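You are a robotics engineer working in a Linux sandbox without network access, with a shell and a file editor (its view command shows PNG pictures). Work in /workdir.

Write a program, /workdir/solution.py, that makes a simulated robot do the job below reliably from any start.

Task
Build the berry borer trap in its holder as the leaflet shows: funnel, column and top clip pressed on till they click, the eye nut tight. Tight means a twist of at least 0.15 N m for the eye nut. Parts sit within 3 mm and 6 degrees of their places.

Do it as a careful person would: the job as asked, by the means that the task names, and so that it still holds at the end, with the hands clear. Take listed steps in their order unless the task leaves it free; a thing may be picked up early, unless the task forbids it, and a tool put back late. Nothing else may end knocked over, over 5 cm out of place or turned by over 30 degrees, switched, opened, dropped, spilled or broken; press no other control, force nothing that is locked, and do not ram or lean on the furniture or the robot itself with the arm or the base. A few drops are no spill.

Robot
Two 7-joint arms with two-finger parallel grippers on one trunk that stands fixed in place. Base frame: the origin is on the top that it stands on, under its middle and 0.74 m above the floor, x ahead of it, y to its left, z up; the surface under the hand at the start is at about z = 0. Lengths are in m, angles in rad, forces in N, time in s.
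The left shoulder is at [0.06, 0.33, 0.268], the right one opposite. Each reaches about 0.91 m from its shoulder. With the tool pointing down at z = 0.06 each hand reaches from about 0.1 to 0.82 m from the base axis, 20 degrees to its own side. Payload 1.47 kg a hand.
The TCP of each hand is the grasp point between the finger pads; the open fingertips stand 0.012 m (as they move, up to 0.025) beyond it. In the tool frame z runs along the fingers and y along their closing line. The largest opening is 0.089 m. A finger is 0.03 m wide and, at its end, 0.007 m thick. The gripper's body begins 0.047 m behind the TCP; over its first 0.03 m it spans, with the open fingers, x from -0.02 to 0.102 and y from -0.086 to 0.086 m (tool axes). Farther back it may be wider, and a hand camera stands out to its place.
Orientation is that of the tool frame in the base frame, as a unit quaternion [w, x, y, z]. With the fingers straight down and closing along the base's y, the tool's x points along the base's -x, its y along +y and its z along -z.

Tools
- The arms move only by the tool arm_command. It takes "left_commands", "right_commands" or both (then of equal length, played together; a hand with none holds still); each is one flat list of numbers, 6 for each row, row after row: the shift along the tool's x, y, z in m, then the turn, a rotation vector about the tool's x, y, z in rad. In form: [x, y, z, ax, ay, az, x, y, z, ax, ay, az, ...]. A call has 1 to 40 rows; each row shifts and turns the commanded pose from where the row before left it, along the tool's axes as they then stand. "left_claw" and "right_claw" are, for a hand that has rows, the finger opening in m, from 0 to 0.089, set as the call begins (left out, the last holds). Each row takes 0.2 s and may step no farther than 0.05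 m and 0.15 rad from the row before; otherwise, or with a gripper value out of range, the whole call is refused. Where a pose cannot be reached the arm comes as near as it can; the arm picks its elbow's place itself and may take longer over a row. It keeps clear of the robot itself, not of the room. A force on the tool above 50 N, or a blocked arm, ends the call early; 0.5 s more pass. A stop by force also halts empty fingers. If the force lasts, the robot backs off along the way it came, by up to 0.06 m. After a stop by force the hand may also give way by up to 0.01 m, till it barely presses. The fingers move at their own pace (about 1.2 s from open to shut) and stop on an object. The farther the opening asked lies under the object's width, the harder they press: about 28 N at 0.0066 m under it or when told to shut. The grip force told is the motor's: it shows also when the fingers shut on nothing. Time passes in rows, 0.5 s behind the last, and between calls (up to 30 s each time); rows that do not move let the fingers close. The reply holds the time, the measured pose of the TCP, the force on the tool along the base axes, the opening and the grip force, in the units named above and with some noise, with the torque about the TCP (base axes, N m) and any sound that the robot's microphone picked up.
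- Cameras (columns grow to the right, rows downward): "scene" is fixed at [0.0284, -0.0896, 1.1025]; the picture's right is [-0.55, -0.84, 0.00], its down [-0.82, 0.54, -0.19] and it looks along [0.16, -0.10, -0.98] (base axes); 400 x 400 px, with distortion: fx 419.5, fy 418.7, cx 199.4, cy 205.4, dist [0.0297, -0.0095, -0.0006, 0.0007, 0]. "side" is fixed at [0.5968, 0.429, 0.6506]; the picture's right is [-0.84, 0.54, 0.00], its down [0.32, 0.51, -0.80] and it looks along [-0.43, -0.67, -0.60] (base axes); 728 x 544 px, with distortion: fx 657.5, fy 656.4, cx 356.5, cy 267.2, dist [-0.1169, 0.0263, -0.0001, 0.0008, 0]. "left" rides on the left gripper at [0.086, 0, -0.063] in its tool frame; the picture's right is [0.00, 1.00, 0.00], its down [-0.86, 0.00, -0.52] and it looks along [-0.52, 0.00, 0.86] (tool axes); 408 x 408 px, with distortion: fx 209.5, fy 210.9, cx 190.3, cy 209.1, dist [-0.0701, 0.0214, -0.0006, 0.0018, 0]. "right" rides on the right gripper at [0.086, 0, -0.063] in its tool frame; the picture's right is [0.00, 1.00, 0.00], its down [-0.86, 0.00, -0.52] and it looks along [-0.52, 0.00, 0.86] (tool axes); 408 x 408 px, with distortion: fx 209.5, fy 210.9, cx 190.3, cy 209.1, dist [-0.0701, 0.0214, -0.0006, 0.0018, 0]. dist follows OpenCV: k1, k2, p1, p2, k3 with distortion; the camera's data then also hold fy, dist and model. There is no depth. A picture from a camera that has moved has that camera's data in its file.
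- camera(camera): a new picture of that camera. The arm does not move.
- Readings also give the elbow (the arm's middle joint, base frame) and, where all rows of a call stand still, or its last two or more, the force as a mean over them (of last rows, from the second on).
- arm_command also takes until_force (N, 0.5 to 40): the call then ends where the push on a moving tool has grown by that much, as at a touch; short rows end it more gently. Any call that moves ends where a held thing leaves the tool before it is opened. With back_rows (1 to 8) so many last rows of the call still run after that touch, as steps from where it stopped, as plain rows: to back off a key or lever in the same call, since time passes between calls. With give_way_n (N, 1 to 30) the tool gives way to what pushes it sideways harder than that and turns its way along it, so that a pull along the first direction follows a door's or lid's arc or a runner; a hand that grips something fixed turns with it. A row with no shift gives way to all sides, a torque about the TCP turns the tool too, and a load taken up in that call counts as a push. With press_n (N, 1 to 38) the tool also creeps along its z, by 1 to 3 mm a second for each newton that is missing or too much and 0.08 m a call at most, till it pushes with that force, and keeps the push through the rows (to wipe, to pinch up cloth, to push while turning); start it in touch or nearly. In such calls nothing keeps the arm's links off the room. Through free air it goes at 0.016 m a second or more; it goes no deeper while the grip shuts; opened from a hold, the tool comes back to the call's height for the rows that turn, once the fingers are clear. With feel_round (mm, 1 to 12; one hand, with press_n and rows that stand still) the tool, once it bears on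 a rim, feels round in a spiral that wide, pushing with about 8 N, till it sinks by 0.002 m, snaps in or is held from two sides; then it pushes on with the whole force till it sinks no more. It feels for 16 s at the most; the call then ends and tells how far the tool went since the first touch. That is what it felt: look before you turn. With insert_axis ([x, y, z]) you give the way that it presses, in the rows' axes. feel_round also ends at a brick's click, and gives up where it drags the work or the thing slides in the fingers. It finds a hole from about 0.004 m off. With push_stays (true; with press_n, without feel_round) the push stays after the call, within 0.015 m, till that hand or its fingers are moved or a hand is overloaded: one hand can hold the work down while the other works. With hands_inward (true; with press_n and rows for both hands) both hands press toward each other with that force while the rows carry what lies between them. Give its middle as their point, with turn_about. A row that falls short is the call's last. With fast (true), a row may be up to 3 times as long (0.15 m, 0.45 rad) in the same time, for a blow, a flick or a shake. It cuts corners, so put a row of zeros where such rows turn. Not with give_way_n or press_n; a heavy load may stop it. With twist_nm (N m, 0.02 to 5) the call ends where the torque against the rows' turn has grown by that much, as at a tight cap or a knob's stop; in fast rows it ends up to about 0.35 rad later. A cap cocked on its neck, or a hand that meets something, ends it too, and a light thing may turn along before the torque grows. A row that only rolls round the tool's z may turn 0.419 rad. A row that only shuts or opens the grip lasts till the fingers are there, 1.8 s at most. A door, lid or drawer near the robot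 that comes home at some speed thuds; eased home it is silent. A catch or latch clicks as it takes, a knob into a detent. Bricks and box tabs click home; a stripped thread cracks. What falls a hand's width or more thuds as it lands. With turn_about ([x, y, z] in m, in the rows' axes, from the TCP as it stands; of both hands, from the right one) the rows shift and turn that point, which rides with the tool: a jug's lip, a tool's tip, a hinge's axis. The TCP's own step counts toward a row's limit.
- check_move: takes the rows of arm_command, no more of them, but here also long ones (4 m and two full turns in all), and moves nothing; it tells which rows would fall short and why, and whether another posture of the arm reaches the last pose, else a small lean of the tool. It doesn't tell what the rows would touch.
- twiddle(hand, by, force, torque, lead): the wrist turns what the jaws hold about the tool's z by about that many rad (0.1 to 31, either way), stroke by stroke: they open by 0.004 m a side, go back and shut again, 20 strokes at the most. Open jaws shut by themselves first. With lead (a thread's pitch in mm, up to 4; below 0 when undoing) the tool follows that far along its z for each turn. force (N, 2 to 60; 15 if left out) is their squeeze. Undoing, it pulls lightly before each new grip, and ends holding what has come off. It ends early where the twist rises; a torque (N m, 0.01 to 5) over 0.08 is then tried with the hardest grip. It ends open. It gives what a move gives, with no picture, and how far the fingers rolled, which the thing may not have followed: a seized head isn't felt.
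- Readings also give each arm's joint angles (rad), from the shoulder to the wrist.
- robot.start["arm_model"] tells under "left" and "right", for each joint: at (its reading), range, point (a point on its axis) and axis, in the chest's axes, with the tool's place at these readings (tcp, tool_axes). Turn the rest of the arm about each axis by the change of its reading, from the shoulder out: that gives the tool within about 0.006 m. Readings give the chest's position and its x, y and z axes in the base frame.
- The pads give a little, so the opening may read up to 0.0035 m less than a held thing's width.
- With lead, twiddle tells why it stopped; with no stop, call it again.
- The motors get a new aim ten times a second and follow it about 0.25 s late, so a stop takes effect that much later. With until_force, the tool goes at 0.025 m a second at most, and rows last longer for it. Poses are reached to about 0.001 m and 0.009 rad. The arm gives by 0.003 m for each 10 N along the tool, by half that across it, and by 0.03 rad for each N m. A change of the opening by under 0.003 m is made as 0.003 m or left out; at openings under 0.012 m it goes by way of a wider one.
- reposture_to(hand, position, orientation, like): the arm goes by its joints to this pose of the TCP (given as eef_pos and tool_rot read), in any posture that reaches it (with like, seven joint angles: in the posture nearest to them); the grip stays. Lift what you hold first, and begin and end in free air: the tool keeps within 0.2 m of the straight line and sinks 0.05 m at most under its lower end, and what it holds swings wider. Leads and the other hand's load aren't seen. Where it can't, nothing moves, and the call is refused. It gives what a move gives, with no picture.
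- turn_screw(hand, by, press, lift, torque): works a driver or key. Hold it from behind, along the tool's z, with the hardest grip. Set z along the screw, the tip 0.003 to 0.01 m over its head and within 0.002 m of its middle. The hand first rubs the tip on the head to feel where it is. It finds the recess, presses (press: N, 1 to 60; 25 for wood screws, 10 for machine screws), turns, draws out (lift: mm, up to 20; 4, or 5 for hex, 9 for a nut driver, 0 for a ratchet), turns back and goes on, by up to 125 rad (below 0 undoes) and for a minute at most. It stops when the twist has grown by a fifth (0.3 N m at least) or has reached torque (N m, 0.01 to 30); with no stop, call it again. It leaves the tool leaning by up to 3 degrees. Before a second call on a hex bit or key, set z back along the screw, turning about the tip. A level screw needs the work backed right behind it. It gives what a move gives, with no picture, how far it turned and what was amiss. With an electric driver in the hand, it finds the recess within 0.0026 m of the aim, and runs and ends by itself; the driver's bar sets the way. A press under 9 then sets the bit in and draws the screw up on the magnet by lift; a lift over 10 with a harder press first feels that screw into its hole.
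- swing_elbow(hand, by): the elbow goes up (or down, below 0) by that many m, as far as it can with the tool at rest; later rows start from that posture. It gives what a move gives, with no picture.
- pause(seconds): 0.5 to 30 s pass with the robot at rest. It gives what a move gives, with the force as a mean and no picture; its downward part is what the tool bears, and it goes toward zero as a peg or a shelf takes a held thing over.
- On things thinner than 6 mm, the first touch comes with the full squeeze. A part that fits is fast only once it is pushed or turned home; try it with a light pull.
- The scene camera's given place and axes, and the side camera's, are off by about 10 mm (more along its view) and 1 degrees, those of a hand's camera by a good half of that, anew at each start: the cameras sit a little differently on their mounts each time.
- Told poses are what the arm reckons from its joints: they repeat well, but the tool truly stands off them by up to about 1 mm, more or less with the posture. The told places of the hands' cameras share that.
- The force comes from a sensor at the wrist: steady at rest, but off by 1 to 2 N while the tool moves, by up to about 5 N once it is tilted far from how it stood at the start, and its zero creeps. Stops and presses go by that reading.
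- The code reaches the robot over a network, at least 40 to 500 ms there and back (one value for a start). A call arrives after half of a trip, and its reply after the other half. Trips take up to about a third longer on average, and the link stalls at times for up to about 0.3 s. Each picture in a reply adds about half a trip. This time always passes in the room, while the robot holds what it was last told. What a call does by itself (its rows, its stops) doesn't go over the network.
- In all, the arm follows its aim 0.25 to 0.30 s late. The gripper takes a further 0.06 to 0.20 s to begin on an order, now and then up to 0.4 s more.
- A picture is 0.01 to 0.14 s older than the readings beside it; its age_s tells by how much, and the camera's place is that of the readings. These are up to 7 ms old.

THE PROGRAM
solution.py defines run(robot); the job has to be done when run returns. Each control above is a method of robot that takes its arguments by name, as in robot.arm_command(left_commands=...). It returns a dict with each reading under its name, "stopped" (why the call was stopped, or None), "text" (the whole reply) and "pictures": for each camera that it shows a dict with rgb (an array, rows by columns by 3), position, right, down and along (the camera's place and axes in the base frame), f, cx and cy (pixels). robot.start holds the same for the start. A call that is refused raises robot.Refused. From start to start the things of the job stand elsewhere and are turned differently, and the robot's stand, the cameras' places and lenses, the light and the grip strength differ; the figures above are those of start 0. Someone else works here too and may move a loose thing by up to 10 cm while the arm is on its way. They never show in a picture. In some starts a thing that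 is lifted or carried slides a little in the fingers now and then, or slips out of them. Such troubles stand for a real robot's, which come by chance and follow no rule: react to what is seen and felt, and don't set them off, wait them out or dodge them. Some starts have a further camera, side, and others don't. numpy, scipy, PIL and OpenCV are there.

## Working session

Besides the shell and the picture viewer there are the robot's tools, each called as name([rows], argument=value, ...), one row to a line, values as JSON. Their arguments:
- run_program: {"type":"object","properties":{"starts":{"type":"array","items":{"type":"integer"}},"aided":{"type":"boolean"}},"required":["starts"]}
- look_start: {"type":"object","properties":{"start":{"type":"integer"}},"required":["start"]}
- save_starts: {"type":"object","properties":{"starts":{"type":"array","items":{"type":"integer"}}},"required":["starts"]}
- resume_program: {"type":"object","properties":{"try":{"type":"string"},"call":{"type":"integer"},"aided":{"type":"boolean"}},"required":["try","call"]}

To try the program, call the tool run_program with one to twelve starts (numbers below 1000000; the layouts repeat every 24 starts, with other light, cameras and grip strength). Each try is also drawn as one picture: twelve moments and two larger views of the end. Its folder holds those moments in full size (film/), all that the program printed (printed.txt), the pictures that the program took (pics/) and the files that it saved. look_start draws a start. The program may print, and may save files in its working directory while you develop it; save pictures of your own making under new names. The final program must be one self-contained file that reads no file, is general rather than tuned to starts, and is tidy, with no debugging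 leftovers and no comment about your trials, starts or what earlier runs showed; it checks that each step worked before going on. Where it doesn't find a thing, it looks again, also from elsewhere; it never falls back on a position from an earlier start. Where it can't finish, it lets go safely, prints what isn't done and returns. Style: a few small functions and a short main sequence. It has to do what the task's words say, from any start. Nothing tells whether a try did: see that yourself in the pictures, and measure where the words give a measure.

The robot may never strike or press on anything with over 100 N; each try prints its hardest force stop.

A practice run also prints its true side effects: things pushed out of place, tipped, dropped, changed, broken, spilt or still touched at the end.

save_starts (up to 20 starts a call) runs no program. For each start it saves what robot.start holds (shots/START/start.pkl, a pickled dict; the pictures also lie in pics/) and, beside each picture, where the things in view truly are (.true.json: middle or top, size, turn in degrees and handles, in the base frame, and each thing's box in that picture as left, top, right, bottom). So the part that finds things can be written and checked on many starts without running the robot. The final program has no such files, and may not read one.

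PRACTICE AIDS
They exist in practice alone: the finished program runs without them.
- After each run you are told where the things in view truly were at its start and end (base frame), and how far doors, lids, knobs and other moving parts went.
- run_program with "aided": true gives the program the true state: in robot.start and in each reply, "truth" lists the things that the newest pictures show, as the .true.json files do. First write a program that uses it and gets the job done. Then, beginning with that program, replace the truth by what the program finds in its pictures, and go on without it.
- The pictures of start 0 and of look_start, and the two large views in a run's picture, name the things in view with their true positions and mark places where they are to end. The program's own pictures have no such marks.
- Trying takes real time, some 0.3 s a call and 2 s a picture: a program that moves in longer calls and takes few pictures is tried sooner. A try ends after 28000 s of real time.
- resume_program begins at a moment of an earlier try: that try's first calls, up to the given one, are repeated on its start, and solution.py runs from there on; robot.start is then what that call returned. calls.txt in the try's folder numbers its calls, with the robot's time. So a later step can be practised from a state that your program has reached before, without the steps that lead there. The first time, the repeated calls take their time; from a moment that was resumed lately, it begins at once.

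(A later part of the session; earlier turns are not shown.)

```bash
cd /workdir && ls && wc -l src/*.py dev/*.py
```

```text
dev
old
pics
runs
shots
solution.py
src
start0
tmp
    81 src/a_poses.py
   123 src/b_shapes.py
   153 src/c_things.py
   245 src/d_sight.py
   285 src/e_arms.py
   134 src/f_cell.py
   347 src/g_job.py
    14 dev/collect1.py
    17 dev/ex1.py
    52 dev/ex2.py
    18 dev/ex3.py
    40 dev/ex4.py
    82 dev/exlib.py
    82 dev/kin1.py
    89 dev/lib0.py
    58 dev/mock.py
    33 dev/models.py
    63 dev/p0_geom.py
    95 dev/p1_shape.py
    25 dev/st1.py
    62 dev/st12.py
    35 dev/st2.py
    25 dev/st3.py
    14 dev/st4.py
    26 dev/st5.py
    25 dev/truth.py
    30 dev/view0.py
  2253 total
```

```bash
cd /workdir && cat src/a_poses.py src/b_shapes.py src/c_things.py
```

```text
"""Build the berry borer trap in its holder.

Every thing is a small solid model whose edges are fitted to the pictures of the hand cameras.
One hand sets a part while the other watches from the side, so the part is aligned to its seat
as both are seen; a part that lies the wrong way round is passed from hand to hand.
"""
import itertools
from dataclasses import dataclass
from functools import cached_property

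import cv2
import numpy as np
from scipy import ndimage
from scipy.sparse.csgraph import dijkstra
from scipy.spatial.distance import cdist
from scipy.spatial.transform import Rotation

PI = np.pi
MM = 0.001
DEG = PI / 180
X, Y, Z = np.eye(3)


class Trouble(Exception):
    """A step did not go as planned."""


# ---------------------------------------------------------------- poses (4 x 4 matrices, or stacks of them)

def unit(v):
    return v / np.linalg.norm(v, axis=-1, keepdims=True)


def pose(position=(0, 0, 0), turn=(0, 0, 0)):
    """The pose at a position, turned by a rotation vector or a rotation matrix."""
    T = np.eye(4)
    T[:3, :3] = turn if np.ndim(turn) == 2 else cv2.Rodrigues(np.array(turn, float))[0]
    T[:3, 3] = position
    return T


def shift(x=0.0, y=0.0, z=0.0):
    return pose((x, y, z))


def spin(axis, angle):
    return pose(turn=axis * angle)


def spins(count):
    return np.array([spin(Z, 2 * PI * k / count) for k in range(count)])


inv = np.linalg.inv


def apply(T, points):
    return points @ T[:3, :3].T + T[:3, 3]


def turn_of(T):
    return Rotation.from_matrix(T[..., :3, :3]).as_rotvec()


def lean_of(T, upright=Z):
    """The angle between a pose's z axis and a direction."""
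    return np.arccos(np.clip(T[..., :3, 2] @ upright, -1, 1))


def gap(A, B):
    """Distance and angle between two poses."""
    return np.linalg.norm(A[..., :3, 3] - B[..., :3, 3], axis=-1), np.linalg.norm(turn_of(inv(A) @ B), axis=-1)


def between(A, B, share):
    """The pose that share of the straight way from A to B."""
    return pose(A[:3, 3] + share * (B[:3, 3] - A[:3, 3]), (A @ pose(turn=share * turn_of(inv(A) @ B)))[:3, :3])


DOWN = spin(X, PI)


# ---------------------------------------------------------------- solids

def polygon(corners):
    angles = np.arange(corners) * 2 * PI / corners
    return np.c_[np.cos(angles), np.sin(angles)] / 2


SQUARE, ROUND, DISC = np.array([[1, -1], [1, 1], [-1, 1], [-1, -1]]) / 2, polygon(24), polygon(48)


def loft(outline, *levels):
    """A convex solid: an outline, scaled and lifted by each (size, z) of levels. Sizes in mm."""
    return np.array([np.c_[outline * size, np.full(len(outline), z)] for size, z in levels]) * MM


def box(x, y, z):
    """A box between the given bounds, in mm."""
    return loft(SQUARE * [x[1] - x[0], y[1] - y[0]] + [sum(x) / 2, sum(y) / 2], (1, z[0]), (1, z[1]))


def fourfold(*solids):
    return [apply(turn, solid) for turn in spins(4) for solid in solids]


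def tube(outer, inner, z):
    return fourfold(box((inner / 2, outer / 2), (-outer / 2, outer / 2), z))


def hoop(radius, thickness, z):
    """A ring that stands in the x-z plane, as twelve straight pieces."""
    section = loft(polygon(12), (thickness, 0))[0] + radius * MM * X
    sections = [apply(shift(z=z * MM) @ spin(Y, -k * PI / 6), section) for k in range(13)]
    return [np.array(pair) for pair in zip(sections, sections[1:])]


def bounding_planes(solid):
    """The planes (normal, offset) of a solid's bottom, its sides and its top."""
    ahead = np.roll(solid, -1, 1)
    sides = np.cross(ahead[:-1] - solid[1:], ahead[1:] - solid[:-1]).reshape(-1, 3)
    caps = np.cross(solid[[0, -1], 1] - solid[[0, -1], 0], solid[[0, -1], 2] - solid[[0, -1], 1])
    normals = unit(np.vstack([-caps[0], sides, caps[1]]))
    return np.c_[normals, (normals @ solid.reshape(-1, 3).T).max(1)]


def edges_of(solid):
    """Each edge as (from, to, index of one face, index of the other)."""
    rings, corners = solid.shape[:2]

    def face(ring, corner):
        return min(1 + ring * corners + corner % corners, 1 + (rings - 1) * corners) if ring >= 0 else 0

    for ring, corner in itertools.product(range(rings), range(corners)):
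        yield solid[ring, corner], solid[ring, (corner + 1) % corners], face(ring - 1, corner), face(ring, corner)
        if ring < rings - 1:
            yield solid[ring, corner], solid[ring + 1, corner], face(ring, corner - 1), face(ring, corner)


class Shape:
    """A union of convex solids."""

    def __init__(self, *solids):
        self.solids = solids
        planes = [bounding_planes(solid) for solid in solids]
        self.normals, self.offsets = np.vstack(planes)[:, :3], np.vstack(planes)[:, 3]
        self.starts = np.cumsum([0] + [len(p) for p in planes[:-1]])
        self.corners = np.vstack([solid.reshape(-1, 3) for solid in solids])
        self.low, self.high = self.corners.min(0), self.corners.max(0)
        self.middle, self.radius = (self.low + self.high) / 2, np.linalg.norm(self.high - self.low) / 2

    def box_distance(self, points):
        outside = np.maximum(self.low - points, points - self.high)
        return np.linalg.norm(np.maximum(outside, 0), axis=-1) + np.minimum(outside.max(-1), 0)

    def distance(self, points):
        """A close lower bound of each point's distance, below zero inside."""
        return np.maximum.reduceat(points @ self.normals.T - self.offsets, self.starts, axis=1).min(1)

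    def hides(self, points, eye, margin):
        """Whether the shape, grown by a margin, lies between each point and the eye."""
        rate = (eye - points) @ self.normals.T + 1e-12
        share = (self.offsets + margin - points @ self.normals.T) / rate
        enter = np.maximum.reduceat(np.where(rate < 0, share, 0), self.starts, axis=1)
        leave = np.minimum.reduceat(np.where(rate > 0, share, 1), self.starts, axis=1)
        return (np.maximum(enter, 0) < np.minimum(leave, 1)).any(1)

    @cached_property
    def edges(self):
        """Points along the free edges, each with its edge's direction and the normals of its two faces."""
        samples = []
        for solid, start in zip(self.solids, self.starts):
            for a, b, i, j in edges_of(solid):
                count = max(1, round(np.linalg.norm(b - a) / (1 * MM + self.radius / 40)))
                faces = self.normals[start + i], self.normals[start + j]
                samples += [(a + (b - a) * (k + 0.5) / count, unit(b - a), *faces) for k in range(count)]
        points, along, first, second = samples = np.array(samples).transpose(1, 0, 2)
        free = [self.distance(points + 0.2 * MM * (one - 0.4 * other)) > 0
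                for one, other in ((first, second), (second, first))]
        return samples[:, free[0] & free[1]]

    def outline(self, eye):
        """The edge points that show from the eye as a contour or a sharp crease, and their directions."""
        points, along, first, second = self.edges
        a, b = ((eye - points) * first).sum(1), ((eye - points) * second).sum(1)
        crease = (np.minimum(a, b) > 0) & ((first * second).sum(1) < 0.5)
        index = np.flatnonzero((a * b < 0) | crease)
        index = index[~self.hides(points[index], eye, -0.1 * MM)]
        return points[index], along[index]

    @cached_property
    def filling(self):
        """Points spread through the inside."""
        points = np.random.default_rng(0).uniform(self.low, self.high, (4000, 3))
        return points[self.distance(points) < 0][:60]

    @cached_property
    def balls(self):
        """Balls (x, y, z, radius) that cover the shape."""
        points = np.vstack([self.corners, self.edges[0]])
        cells = np.unique(np.floor((points - self.middle) / (0.3 * self.radius)), axis=0, return_inverse=True)[1]
        groups = [points[cells.ravel() == cell] for cell in range(cells.max() + 1)]
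        return np.array([(*g.mean(0), np.linalg.norm(g - g.mean(0), axis=1).max()) for g in groups])


# ---------------------------------------------------------------- the gripper

def tip_depth(width):
    """How far the fingertips stand beyond the TCP at this opening."""
    return np.sqrt(0.055 ** 2 - (width / 2 - 0.009) ** 2) - 0.030


def hand_balls(width):
    """Balls (x, y, z, radius) that cover the gripper at each opening, in the tool frame; the last two, its camera."""
    finger = [(x, 3.5, -z, 3.5) for x in (-11.5, -4, 4, 11.5) for z in (3.5, 11, 19)]
    finger += [(x, 8, -z, 8) for x in (-7, 7) for z in (28, 40)] + [(0, 12, -52, 16), (0, 24, -70, 16)]
    finger = np.array(finger) * MM + np.stack([0 * width, width / 2, tip_depth(width), 0 * width], -1)[..., None, :]
    body = np.array([(0, y * side, z, r) for side in (1, -1) for y, z, r in ((20, -68, 24), (22, -95, 36))]
                    + [(0, 0, -130, 50), (-40, 0, -85, 28), (58, 0, -88, 14), (91, 0, -70, 22)]) * MM
    return np.concatenate([finger, finger * [1, -1, 1, 1], np.broadcast_to(body, np.shape(width) + body.shape)], -2)


def carried(poses, balls):
    """Balls given in a frame, at each pose of that frame."""
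    centres = balls[..., :3] @ np.swapaxes(poses[..., :3, :3], -1, -2) + poses[..., None, :3, 3]
    return np.concatenate([centres, np.broadcast_to(balls[..., 3:], centres.shape[:-1] + (1,))], -1)


def room_between(balls, others):
    """The least distance between two sets of balls, for each row of them."""
    least = np.inf
    for other in np.moveaxis(others, -2, 0)[..., None, :]:
        offsets = balls[..., :3] - other[..., :3]
        least = np.minimum(least, np.sqrt(np.einsum("...i,...i", offsets, offsets)) - other[..., 3])
    return (least - balls[..., 3]).min(-1)


def room_among(balls, things, enough=0.05):
    """The least distance between a set of balls and some things, for each row of balls."""
    rows = balls.reshape(-1, *balls.shape[-2:])
    least = np.full(len(rows), enough)
    for thing in things:
        centres, reach = apply(inv(thing.pose), rows[..., :3]), rows[..., 3] + thing.kind.berth
        room = thing.kind.bulk.box_distance(centres) - reach
        near = (room < least[:, None]) & (least[:, None] > -0.01)
        room[near] = np.maximum(room[near], thing.kind.bulk.distance(centres[near]) - reach[near])
        least = np.minimum(least, room.min(1))
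    return least.reshape(balls.shape[:-2])


# ---------------------------------------------------------------- the things of the job

GRIP = np.dtype([("tool", float, (4, 4)), ("width", float), ("cost", float)])  # tool: its pose in the thing's frame
AJAR = 14 * MM  # how much wider than a thing the fingers open


@dataclass(eq=False)
class Kind:
    """A kind of thing, in its own frame: z up from its foot."""
    name: str
    shape: Shape
    colour: tuple = ()
    symmetry: int = 4  # how many turns about z look alike
    tilts: tuple = ((0, 0),)  # the ways it can lie, the usual one first: degrees about z, then degrees of tipping
    pinches: tuple = ()  # where fingers can hold it: (height, closing axis, width, bite, cost), in mm
    berth: float = 0.0  # how much wider the arms keep from it
    bulk: Shape = None  # what the arms keep from, where that is more than what is seen

    def __post_init__(self):
        self.bulk = self.bulk or self.shape

    @cached_property
    def rests(self):
        """Its poses at rest on the bench, with its middle over the origin."""
        turns = [spin(X, tip * DEG) @ spin(Z, about * DEG) @ pose(-self.shape.middle) for about, tip in self.tilts]
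        return [shift(z=-apply(turn, self.bulk.corners)[:, 2].min()) @ turn for turn in turns]

    @cached_property
    def grips(self):
        """Grips from all sides of each pinch that leave the rest of the thing untouched."""
        grips = []
        for height, axis, width, bite, cost in self.pinches:
            straight = pose(height * MM * Z, np.c_[np.cross(axis, -Z), axis, -Z])
            for angle, flip, aside, share in itertools.product(range(0, 360, 15), spins(2), (0, -9, 9), (1, 0.55)):
                tip = straight @ spin(Y, angle * DEG) @ flip @ shift(aside * MM, 0, share * bite * MM)
                grips.append((tip @ shift(z=-tip_depth(width * MM)), width * MM,
                              cost + 0.04 * abs(aside) + 1.2 * (1 - share)))
        grips = np.array(grips, GRIP)
        hands = [carried(grips["tool"] @ shift(z=-back), hand_balls(grips["width"] + wider))
                 for back, wider in ((0, 2 * MM), (0, AJAR), (12 * MM, AJAR), (25 * MM, AJAR))]
        return grips[room_among(np.concatenate(hands, 1), [Thing(self, np.eye(4))], 2 * MM) > 0.2 * MM]


@dataclass(eq=False)
class Thing:
    kind: Kind
    pose: np.ndarray

    @property
    def middle(self):
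        return apply(self.pose, self.kind.shape.middle)

    @property
    def name(self):
        return self.kind.name


# Colours against the bench's, as logarithms of brightness, red to green and yellow to blue: (mean, spread).
WHITE = (0.5, -0.11, -0.17), (0.45, 0.07, 0.08)
BLACK = (-0.6, -0.11, -0.2), (0.3, 0.07, 0.09)
STEEL = (0.05, -0.17, -0.29), (0.4, 0.07, 0.1)
GREEN = (-0.2, -0.6, -0.05), (0.5, 0.22, 0.15)
RED = (-0.4, 0.85, 0.32), (0.5, 0.3, 0.2)
YELLOW = (-0.1, 0.04, 0.7), (0.5, 0.1, 0.28)
WOOD = (0.57, 0.015, 0.12), (0.22, 0.06, 0.07)

HOLDER = Kind("holder", Shape(*tube(110, 51.6, (8, 33)), loft(SQUARE, (106, 0), (106, 8.1))), WOOD)
RACK = Kind("rack", Shape(box((-35, 35), (-90, 90), (0, 20))), ((0.2, 0.15, 0.3), (0.3, 0.1, 0.13)), 2)
SHEET = shift(0, -0.0962, 0.003) @ spin(X, 60.7 * DEG)
LEAFLET = Kind("leaflet", Shape(apply(SHEET, box((-210, 210), (0, 302), (-2, 0)))), WHITE, 1, berth=6 * MM,
               bulk=Shape(np.array([box((-210, 210), (-97, 97), (0, 0))[0], box((-210, 210), (50, 56), (267, 267))[0]])))
JAR = Kind("catch jar", Shape(*tube(50, 44.6, (0, 62)), loft(SQUARE, (48, 0.1), (48, 4))), WHITE,
           tilts=((0, 0), (0, 90), (0, 180)), pinches=((50, Y, 50, 14, 0), (14, Y, 50, 14, 0.5)))
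STRAINER = Kind("lift strainer", Shape(*tube(42, 36, (0, 9)), loft(SQUARE, (40, 0.1), (40, 2)),
                                       loft(ROUND, (6, 1), (6, 62)), loft(ROUND, (9, 61), (13, 63), (13, 76), (9, 78))),
                GREEN, tilts=((0, 0), (0, 102)), pinches=((70, Y, 13, 8, 0), (30, Y, 6, 10, 0.5), (4.5, Y, 42, 8, 1)))
FUNNEL = Kind("funnel", Shape(loft(SQUARE, (57, 0), (57, 14.4)), loft(DISC, (43, 14), (43, 23.6)),
                              loft(DISC, (43, 23.5), (134, 49.7)), loft(SQUARE, (26, 48), (26, 50)),
                              loft(SQUARE, (17, 49), (17, 66.4), (13.5, 68.2)),
                              *fourfold(box((0, 65.3), (-5, 5), (48.7, 50)), box((62.3, 65.3), (-4.8, 4.8), (49, 76)),
                                        box((52, 65.3), (1.8, 4.8), (49, 76)), box((52, 65.3), (-4.8, -1.8), (49, 76)))),
              RED, tilts=((0, 0), (0, 52), (0, 180)), pinches=((60, Y, 17, 8.5, 0), (7, Y, 57, 6, 0.5)))
COLUMN = Kind("column", Shape(*tube(24, 18.4, (0, 85)), *fourfold(box((11, 18), (1.85, 4.85), (0, 73)),
                                                                 box((11, 18), (-4.85, -1.85), (0, 73)))),
              BLACK, tilts=((0, 90), (45, 90), (0, 0), (0, 180)), pinches=((60, Y, 36, 10, 0), (42, Y, 36, 10, 0.3), (18, Y, 36, 10, 0.5)))
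VANE = Kind("vane", Shape(box((-24.5, 24.5), (-1.5, 1.5), (0, 72))), RED, 2, tilts=((0, 90),),
            pinches=((56, Y, 3, 12, 0), (16, Y, 3, 12, 0.5), (18, X, 49, 1.6, 1), (54, X, 49, 1.6, 1)))
SLOTS = [shift(0, y * MM, 4 * MM) for y in (-54, -18, 18, 54)]
ROW = Kind("row of vanes", Shape(*[apply(slot, box((-24.5, 24.5), (-1.5, 1.5), (16, 72))) for slot in SLOTS]), RED, 2,
           bulk=RACK.shape)
VIAL = Kind("lure vial", Shape(loft(ROUND, (16, 0), (16, 42)), loft(ROUND, (14, 41), (14, 50.3), (10.6, 52))), YELLOW, 12,
            tilts=((0, 0), (0, 90), (0, 180)), pinches=((37, Y, 16, 7, 0), (10, Y, 16, 7, 0.5)))
CLIP = Kind("top clip", Shape(loft(SQUARE, (31, 0), (31, 33)), loft(ROUND, (6, 32), (6, 57)),
                              *fourfold(box((0, 28), (-4, 4), (0, 3.5)))),
            WHITE, tilts=((0, 0), (0, 112), (45, 90)), pinches=((22, Y, 31, 12, 0), (48, Y, 6, 8, 0.8)))
ROOF = Kind("rain roof", Shape(loft(DISC, (136, 0), (136, 3), (38, 20)), loft(ROUND, (30, 19), (30, 31))), GREEN, 12,
            tilts=((0, 0), (0, 152), (0, 180)), pinches=((27, Y, 30, 5.5, 0),))
NUT = Kind("eye nut", Shape(loft(ROUND, (22, 0), (22, 13)), *hoop(11, 6, 24.2)), STEEL, 2, tilts=((0, 110), (0, 0)),
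           pinches=((26, Y, 6, 9, 0), (7, X, 22, 7, 0.5)))

BENCH = Kind("bench", Shape(box((-2000, 2000), (-2000, 2000), (-100, 0))), ((4.7, 0.1, 0.17), (0.6, 0.11, 0.15)))
CLUTTER = Kind("whatever is not yet found", Shape(box((250, 2000), (-2000, 2000), (0, 280))))
WALL = Kind("wall", Shape(box((-2000, 2000), (0, 300), (0, 650))))
MAST = Kind("camera mast", Shape(loft(ROUND, (105, 0), (105, 90)), box((-125, 55), (-35, 35), (80, 120)),
                                 apply(shift(-0.02, 0, 0.1) @ spin(Y, -0.38), box((-25, 25), (-25, 25), (0, 900)))),
            berth=12 * MM)
```

```bash
cd /workdir && cat src/d_sight.py
```

```text
# ---------------------------------------------------------------- sight

class Slack:
    """How far some things, or a camera, may be off along and about the axes of a frame."""

    def __init__(self, metres, degrees, frame=None, things=()):
        self.spread = np.r_[np.broadcast_to(metres, 3), np.broadcast_to(degrees, 3) * DEG]
        self.frame, self.things = frame, things
        self.found = np.zeros(6)  # the correction so far, in units of the spread

    @property
    def pose(self):
        return pose(*(self.found * self.spread).reshape(2, 3))

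    def correct(self, step):
        before = self.pose
        self.found = self.found + step
        for thing in self.things:
            thing.pose = self.frame @ self.pose @ inv(self.frame @ before) @ thing.pose


def sample(image, pixels):
    """The image's values at some pixels, interpolated."""
    flat = pixels.reshape(-1, pixels.shape[-2], 2).astype(np.float32)
    values = cv2.remap(image, flat, None, cv2.INTER_LINEAR, borderMode=cv2.BORDER_REPLICATE)
    return values.reshape(pixels.shape[:-1] + image.shape[2:])


class View:
    """A picture, with the robot as it stood."""

    def __init__(self, picture, mount, robot_balls):
        self.image = cv2.GaussianBlur(picture["rgb"].astype(np.float32), (0, 0), 0.6)
        axes = Rotation.from_matrix(np.c_[picture["right"], picture["down"], picture["along"]])
        self.told, self.mount, self.drift = pose(picture["position"], axes.as_matrix()), mount, Slack(0.8 * MM, 0.15)
        self.lens = np.array([[picture["f"], 0, picture["cx"]], [0, picture["fy"], picture["cy"]], [0, 0, 1]])
        self.distortion = np.array(picture["dist"], float)
        grid = np.mgrid[1.5:self.image.shape[0]:4, 1.5:self.image.shape[1]:4][::-1].transpose(1, 2, 0)
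        rays = cv2.undistortPoints(grid.reshape(-1, 1, 2), self.lens, self.distortion).reshape(grid.shape)
        rays = unit(np.dstack([rays, np.ones(grid.shape[:2])])) @ self.pose[:3, :3].T
        centres = robot_balls[:, :3] - self.eye
        along = rays @ centres.T
        struck = (along > 0) & ((centres ** 2).sum(1) - along ** 2 < (robot_balls[:, 3] + MM) ** 2)
        self.robot_depth = np.where(struck, along, 9).min(-1)
        colours = self.colours(self.image[2::4, 2::4])
        bench = (rays[..., 2] < -0.4) & (self.robot_depth == 9) & (np.abs(colours - BENCH.colour[0]) < BENCH.colour[1]).all(-1)
        self.bench_colour = np.median(np.vstack([colours[bench], np.tile(BENCH.colour[0], (50, 1))]), 0)

    @property
    def pose(self):
        return self.told @ self.mount.pose @ self.drift.pose

    @property
    def eye(self):
        return self.pose[:3, 3]

    @staticmethod
    def colours(rgb):
        return np.log(rgb + 8) @ np.array([[1 / 3, 1, 0.5], [1 / 3, -1, 0.5], [1 / 3, 0, -1]], np.float32)

    def likeness(self, colour, pixels):
        """How much the picture has a colour at some pixels, from 0 to 1."""
        off = (self.colours(sample(self.image, pixels)) - self.bench_colour - colour[0]) / colour[1]
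        return 1 / (1 + ((off ** 2).sum(-1) / 3) ** 3)

    def project(self, points):
        """The pixels of some points, and whether the picture shows them unhidden by the robot."""
        local = apply(inv(self.pose), points)
        x, y = (local[..., i] / np.maximum(local[..., 2], MM) for i in (0, 1))
        k1, k2, p1, p2, k3 = self.distortion
        r = np.minimum(x * x + y * y, 3)
        gain = 1 + r * (k1 + r * (k2 + r * k3))
        u = (x * gain + 2 * p1 * x * y + p2 * (r + 2 * x * x)) * self.lens[0, 0] + self.lens[0, 2]
        v = (y * gain + 2 * p2 * x * y + p1 * (r + 2 * y * y)) * self.lens[1, 1] + self.lens[1, 2]
        shown = (local[..., 2] > 0.02) & (u > 2) & (v > 2) & (u < self.image.shape[1] - 3) & (v < self.image.shape[0] - 3)
        depth = self.robot_depth[(v * shown / 4).astype(int), (u * shown / 4).astype(int)]
        return np.stack([u, v], -1), shown & ((local ** 2).sum(-1) < depth ** 2)

    def shows(self, points, things):
        """Whether the picture shows some points, unhidden by the robot and by some things."""
        shown, eye = self.project(points)[1], self.eye
        rays = unit(points - eye)
        for thing in things:
            shape, frame = thing.kind.shape, inv(thing.pose)
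            near = shown & (np.linalg.norm(np.cross(rays, thing.middle - eye), axis=1) < shape.radius)
            if near.any():
                shown[near] = ~shape.hides(apply(frame, points[near]), apply(frame, eye), -0.1 * MM)
        return shown

    def outline(self, thing, others):
        """The points of a thing's outline that show, their pixels, and the outline's normals there."""
        points, along = thing.kind.shape.outline(apply(inv(thing.pose), self.eye))
        points, along = apply(thing.pose, points), along @ thing.pose[:3, :3].T
        shown = self.shows(points, [other for other in others if other is not thing])
        pixels = self.project(points[shown])[0]
        tangents = self.project(points[shown] + 0.1 * MM * along[shown])[0] - pixels
        return points[shown], pixels, unit(tangents[:, ::-1] * [1, -1] + 1e-12)

    @cached_property
    def edges(self):
        """For each pixel, how much it lies on an edge, as a vector at twice the angle of the edge's normal."""
        scale = np.linalg.norm(self.image, axis=2, keepdims=True) + 40
        gx, gy = (cv2.Scharr(self.image, -1, *order) / (32 * scale) for order in ((1, 0), (0, 1)))
        doubled = np.dstack([(gx * gx - gy * gy).sum(2), 2 * (gx * gy).sum(2)])
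        strength = np.sqrt(np.linalg.norm(doubled, axis=2)) + 1e-6
        return doubled / (strength * (cv2.dilate(strength, np.ones((3, 3))) + 0.02))[..., None]

    def nearest_edges(self, pixels, normals, reach):
        """How far along each normal the best edge lies, and how clear it is."""
        steps = np.arange(-reach - 1, reach + 1.01, 0.5)
        line = pixels[:, None] + steps[:, None] * normals[:, None]
        profile = sum(sample(self.image, line + k * normals[:, None, ::-1] * [1, -1]) for k in (-1, 0, 1)) / 3
        slope = np.linalg.norm(profile[:, 2:] - profile[:, :-2], axis=-1)
        before, here, after = slope[:, :-2], slope[:, 1:-1], slope[:, 2:]
        contrast = (here >= before) * (here > after) * here / (np.linalg.norm(profile[:, 2:-2], axis=-1) + 40)
        offsets = steps[2:-2] + 0.25 * (before - after) / np.minimum(before - 2 * here + after, -1e-6)
        best = np.arange(len(pixels)), (np.sqrt(contrast) * np.exp(-(steps[2:-2] / reach) ** 2)).argmax(1)
        return np.clip(offsets[best], -reach, reach), np.minimum(contrast[best] / 0.1, 1) ** 2


def fit(views, things, slacks, others, reaches=(4, 2.5, 1.5, 1.5)):
    """Correct the slacks, and each view's drift, till the things' outlines lie on the pictures' edges."""
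    slacks = list(slacks) + [view.drift for view in views]
    for reach in reaches:
        blocks = []
        for view, thing in itertools.product(views, things):
            points, pixels, normals = view.outline(thing, others)
            if len(points) < 5:
                continue
            moved = view.project(points + 0.01 * MM * np.eye(3)[:, None])[0]
            gradient = ((moved - pixels) * normals).sum(-1).T / (0.01 * MM)
            rows = np.zeros((len(points), len(slacks), 6))
            for i, slack in enumerate(slacks):
                if thing in slack.things or slack in (view.mount, view.drift):
                    frame, sense = (slack.frame, 1) if slack.things else (view.pose, -1)
                    levers = np.stack([gradient, np.cross(points - frame[:3, 3], gradient)], 1) @ frame[:3, :3]
                    rows[:, i] = sense * levers.reshape(-1, 6) * slack.spread
            blocks.append((rows.reshape(len(points), -1), *view.nearest_edges(pixels, normals, reach)))
        if not blocks:
            return
        rows, offsets, clarity = map(np.concatenate, zip(*blocks))
        found, step = np.concatenate([slack.found for slack in slacks]), np.zeros(rows.shape[1])
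        for scale in np.array([2, 1, 1, 1]) * max(0.5, reach / 4):
            weighted = rows.T * (clarity / (1 + ((offsets - rows @ step) / scale) ** 2) ** 2 / (3 * scale) ** 2)
            step = np.linalg.solve(weighted @ rows + np.eye(len(step)), weighted @ offsets - found)
        for slack, part in zip(slacks, step.reshape(-1, 6)):
            slack.correct(part)


def agreement(thing, views, others, shifts=np.zeros((1, 3)), blurs=None):
    """How well a thing's outline and colour agree with the pictures, from 0 to 1, for each of some shifts."""
    sums, counts = np.zeros((2, len(shifts))), np.zeros((2, 1))
    for i, view in enumerate(views):
        points, _, normals = view.outline(thing, others)
        filling = apply(thing.pose, thing.kind.shape.filling)
        filling = filling[view.shows(filling, [other for other in others if other is not thing])]
        if len(points) > 4 and len(filling):
            (x, y), stride = normals.T, len(points) // 120 + 1 if blurs else 1
            edges = sample(blurs[i] if blurs else view.edges, view.project(points[::stride] + shifts[:, None])[0])
            sums[0] += stride * (edges * np.c_[x * x - y * y, 2 * x * y][::stride]).sum((1, 2))
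            sums[1] += view.likeness(thing.kind.colour, view.project(filling + shifts[:, None])[0]).sum(1)
            counts += [[len(points)], [len(filling)]]
    outline, colour = sums / (counts + [[50], [3]])
    return outline * (0.25 + 0.75 * np.minimum(colour / 0.6, 1))


def search(thing, views, others, frame, span, turn, loose):
    """Try a thing's poses across a frame's x-y plane and about its z axis, fit the best; returns its agreement."""
    start, step = thing.pose, max(span / 5, 2 * MM)
    offsets = np.arange(-round(span / step), round(span / step) + 1) * step
    shifts = np.array(list(itertools.product(offsets, offsets))) @ frame[:3, :2].T
    angles = np.linspace(-turn, turn, 2 * int(np.ceil(turn / max(2 * step / thing.kind.shape.radius, 0.07))) + 1)
    turned = [frame @ spin(Z, angle) @ inv(frame) @ start for angle in angles]
    widths = [step * view.lens[0, 0] / np.linalg.norm(thing.middle - view.eye) for view in views]
    blurs = [cv2.GaussianBlur(view.edges, (0, 0), 0.6 * width) for view, width in zip(views, widths)]
    scores = np.array([agreement(Thing(thing.kind, T), views, [o for o in others if o is not thing], shifts, blurs)
                       for T in turned]).reshape(len(angles), len(offsets), len(offsets))
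    scores[scores < ndimage.maximum_filter(scores, 3)] = 0
    results = [(0.0, start)]
    for best in np.argsort(-scores, axis=None)[:4]:
        if scores.flat[best] > 0.6 * scores.max() > 0:
            thing.pose = pose(shifts[best % len(shifts)]) @ turned[best // len(shifts)]
            for view in views:
                view.drift.found = np.zeros(6)
            reach = round(1.5 + np.median(widths))
            fit(views, [thing], [Slack(*loose, pose(thing.middle, frame[:3, :3]), [thing])], others,
                (reach, reach, 2.5, 1.5))
            results.append((agreement(thing, views, others)[0], thing.pose))
    rating, thing.pose = max(results, key=lambda result: result[0])
    return rating


def likely_spots(kind, rest, views, others):
    """The places on the bench where the pictures best show a patch of a kind's colour and size."""
    step, height = max(4 * MM, kind.shape.radius / 10), apply(rest, kind.shape.filling)[:, 2].mean()
    grid = np.mgrid[-0.17:1.05:step, -0.9:0.6:step]
    points = np.dstack([*grid, np.full(grid[0].shape, height)])
    votes, counts = np.zeros((2, *grid[0].shape))
    for view in views:
        covered = np.zeros(view.image.shape[:2], np.uint8)
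        for other in others:
            for solid in (other.kind.bulk if other.kind.berth else other.kind.shape).solids:
                corners = apply(other.pose, solid.reshape(-1, 3))
                if apply(inv(view.pose), corners)[:, 2].min() > 0.02:
                    cv2.fillConvexPoly(covered, cv2.convexHull(view.project(corners)[0].round().astype(np.int32)), 1)
        pixels, shown = view.project(points)
        shown &= sample(cv2.dilate(covered, None), pixels) == 0
        weight = shown / ((points - view.eye) ** 2).sum(-1)
        votes += weight * view.likeness(kind.colour, pixels)
        counts += weight
    votes /= counts + 2
    size = kind.shape.radius / step
    patches = ndimage.gaussian_filter(votes, 0.3 * size) - ndimage.gaussian_filter(votes, size)
    patches[patches < ndimage.maximum_filter(patches, int(size) + 2)] = 0
    best = np.argsort(-patches, axis=None)[:6]
    return points.reshape(-1, 3)[best[patches.flat[best] > 0.02]] * [1, 1, 0]


ON_BENCH = (0.02, 0.02, 0.3 * MM), (0.3, 0.3, 20)
IN_HAND = (0.01, 0.01, 1.5 * MM), (1, 1, 15)  # z along the closing line
SURE, PLAUSIBLE = 0.33, 0.17  # agreements


def best_views(thing, views, others):
    """The nearest of the views that show much of a thing."""
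    filling, others = apply(thing.pose, thing.kind.shape.filling), [other for other in others if other is not thing]
    showing = [view for view in views if view.shows(filling, others).mean() > 0.3]
    return sorted(showing, key=lambda view: np.linalg.norm(view.eye - thing.middle))[:4 + int(20 * thing.kind.shape.radius)]


def find_on_bench(kind, views, others, rests):
    """The thing of a kind that agrees best with the pictures, and its agreement."""
    results = [(0.0, None)]
    for rest in rests:
        for spot in likely_spots(kind, rest, views, others):
            thing = Thing(kind, pose(spot) @ rest)
            turn = PI / kind.symmetry if lean_of(rest) % PI < 0.01 else PI
            span = 0.005 + 0.45 * kind.shape.radius
            near = best_views(thing, views, others)
            results.append((search(thing, near, others, pose(spot), span, turn, ON_BENCH) if near else 0, thing))
            if results[-1][0] > SURE:
                return results[-1]
    return max(results, key=lambda result: result[0])
```

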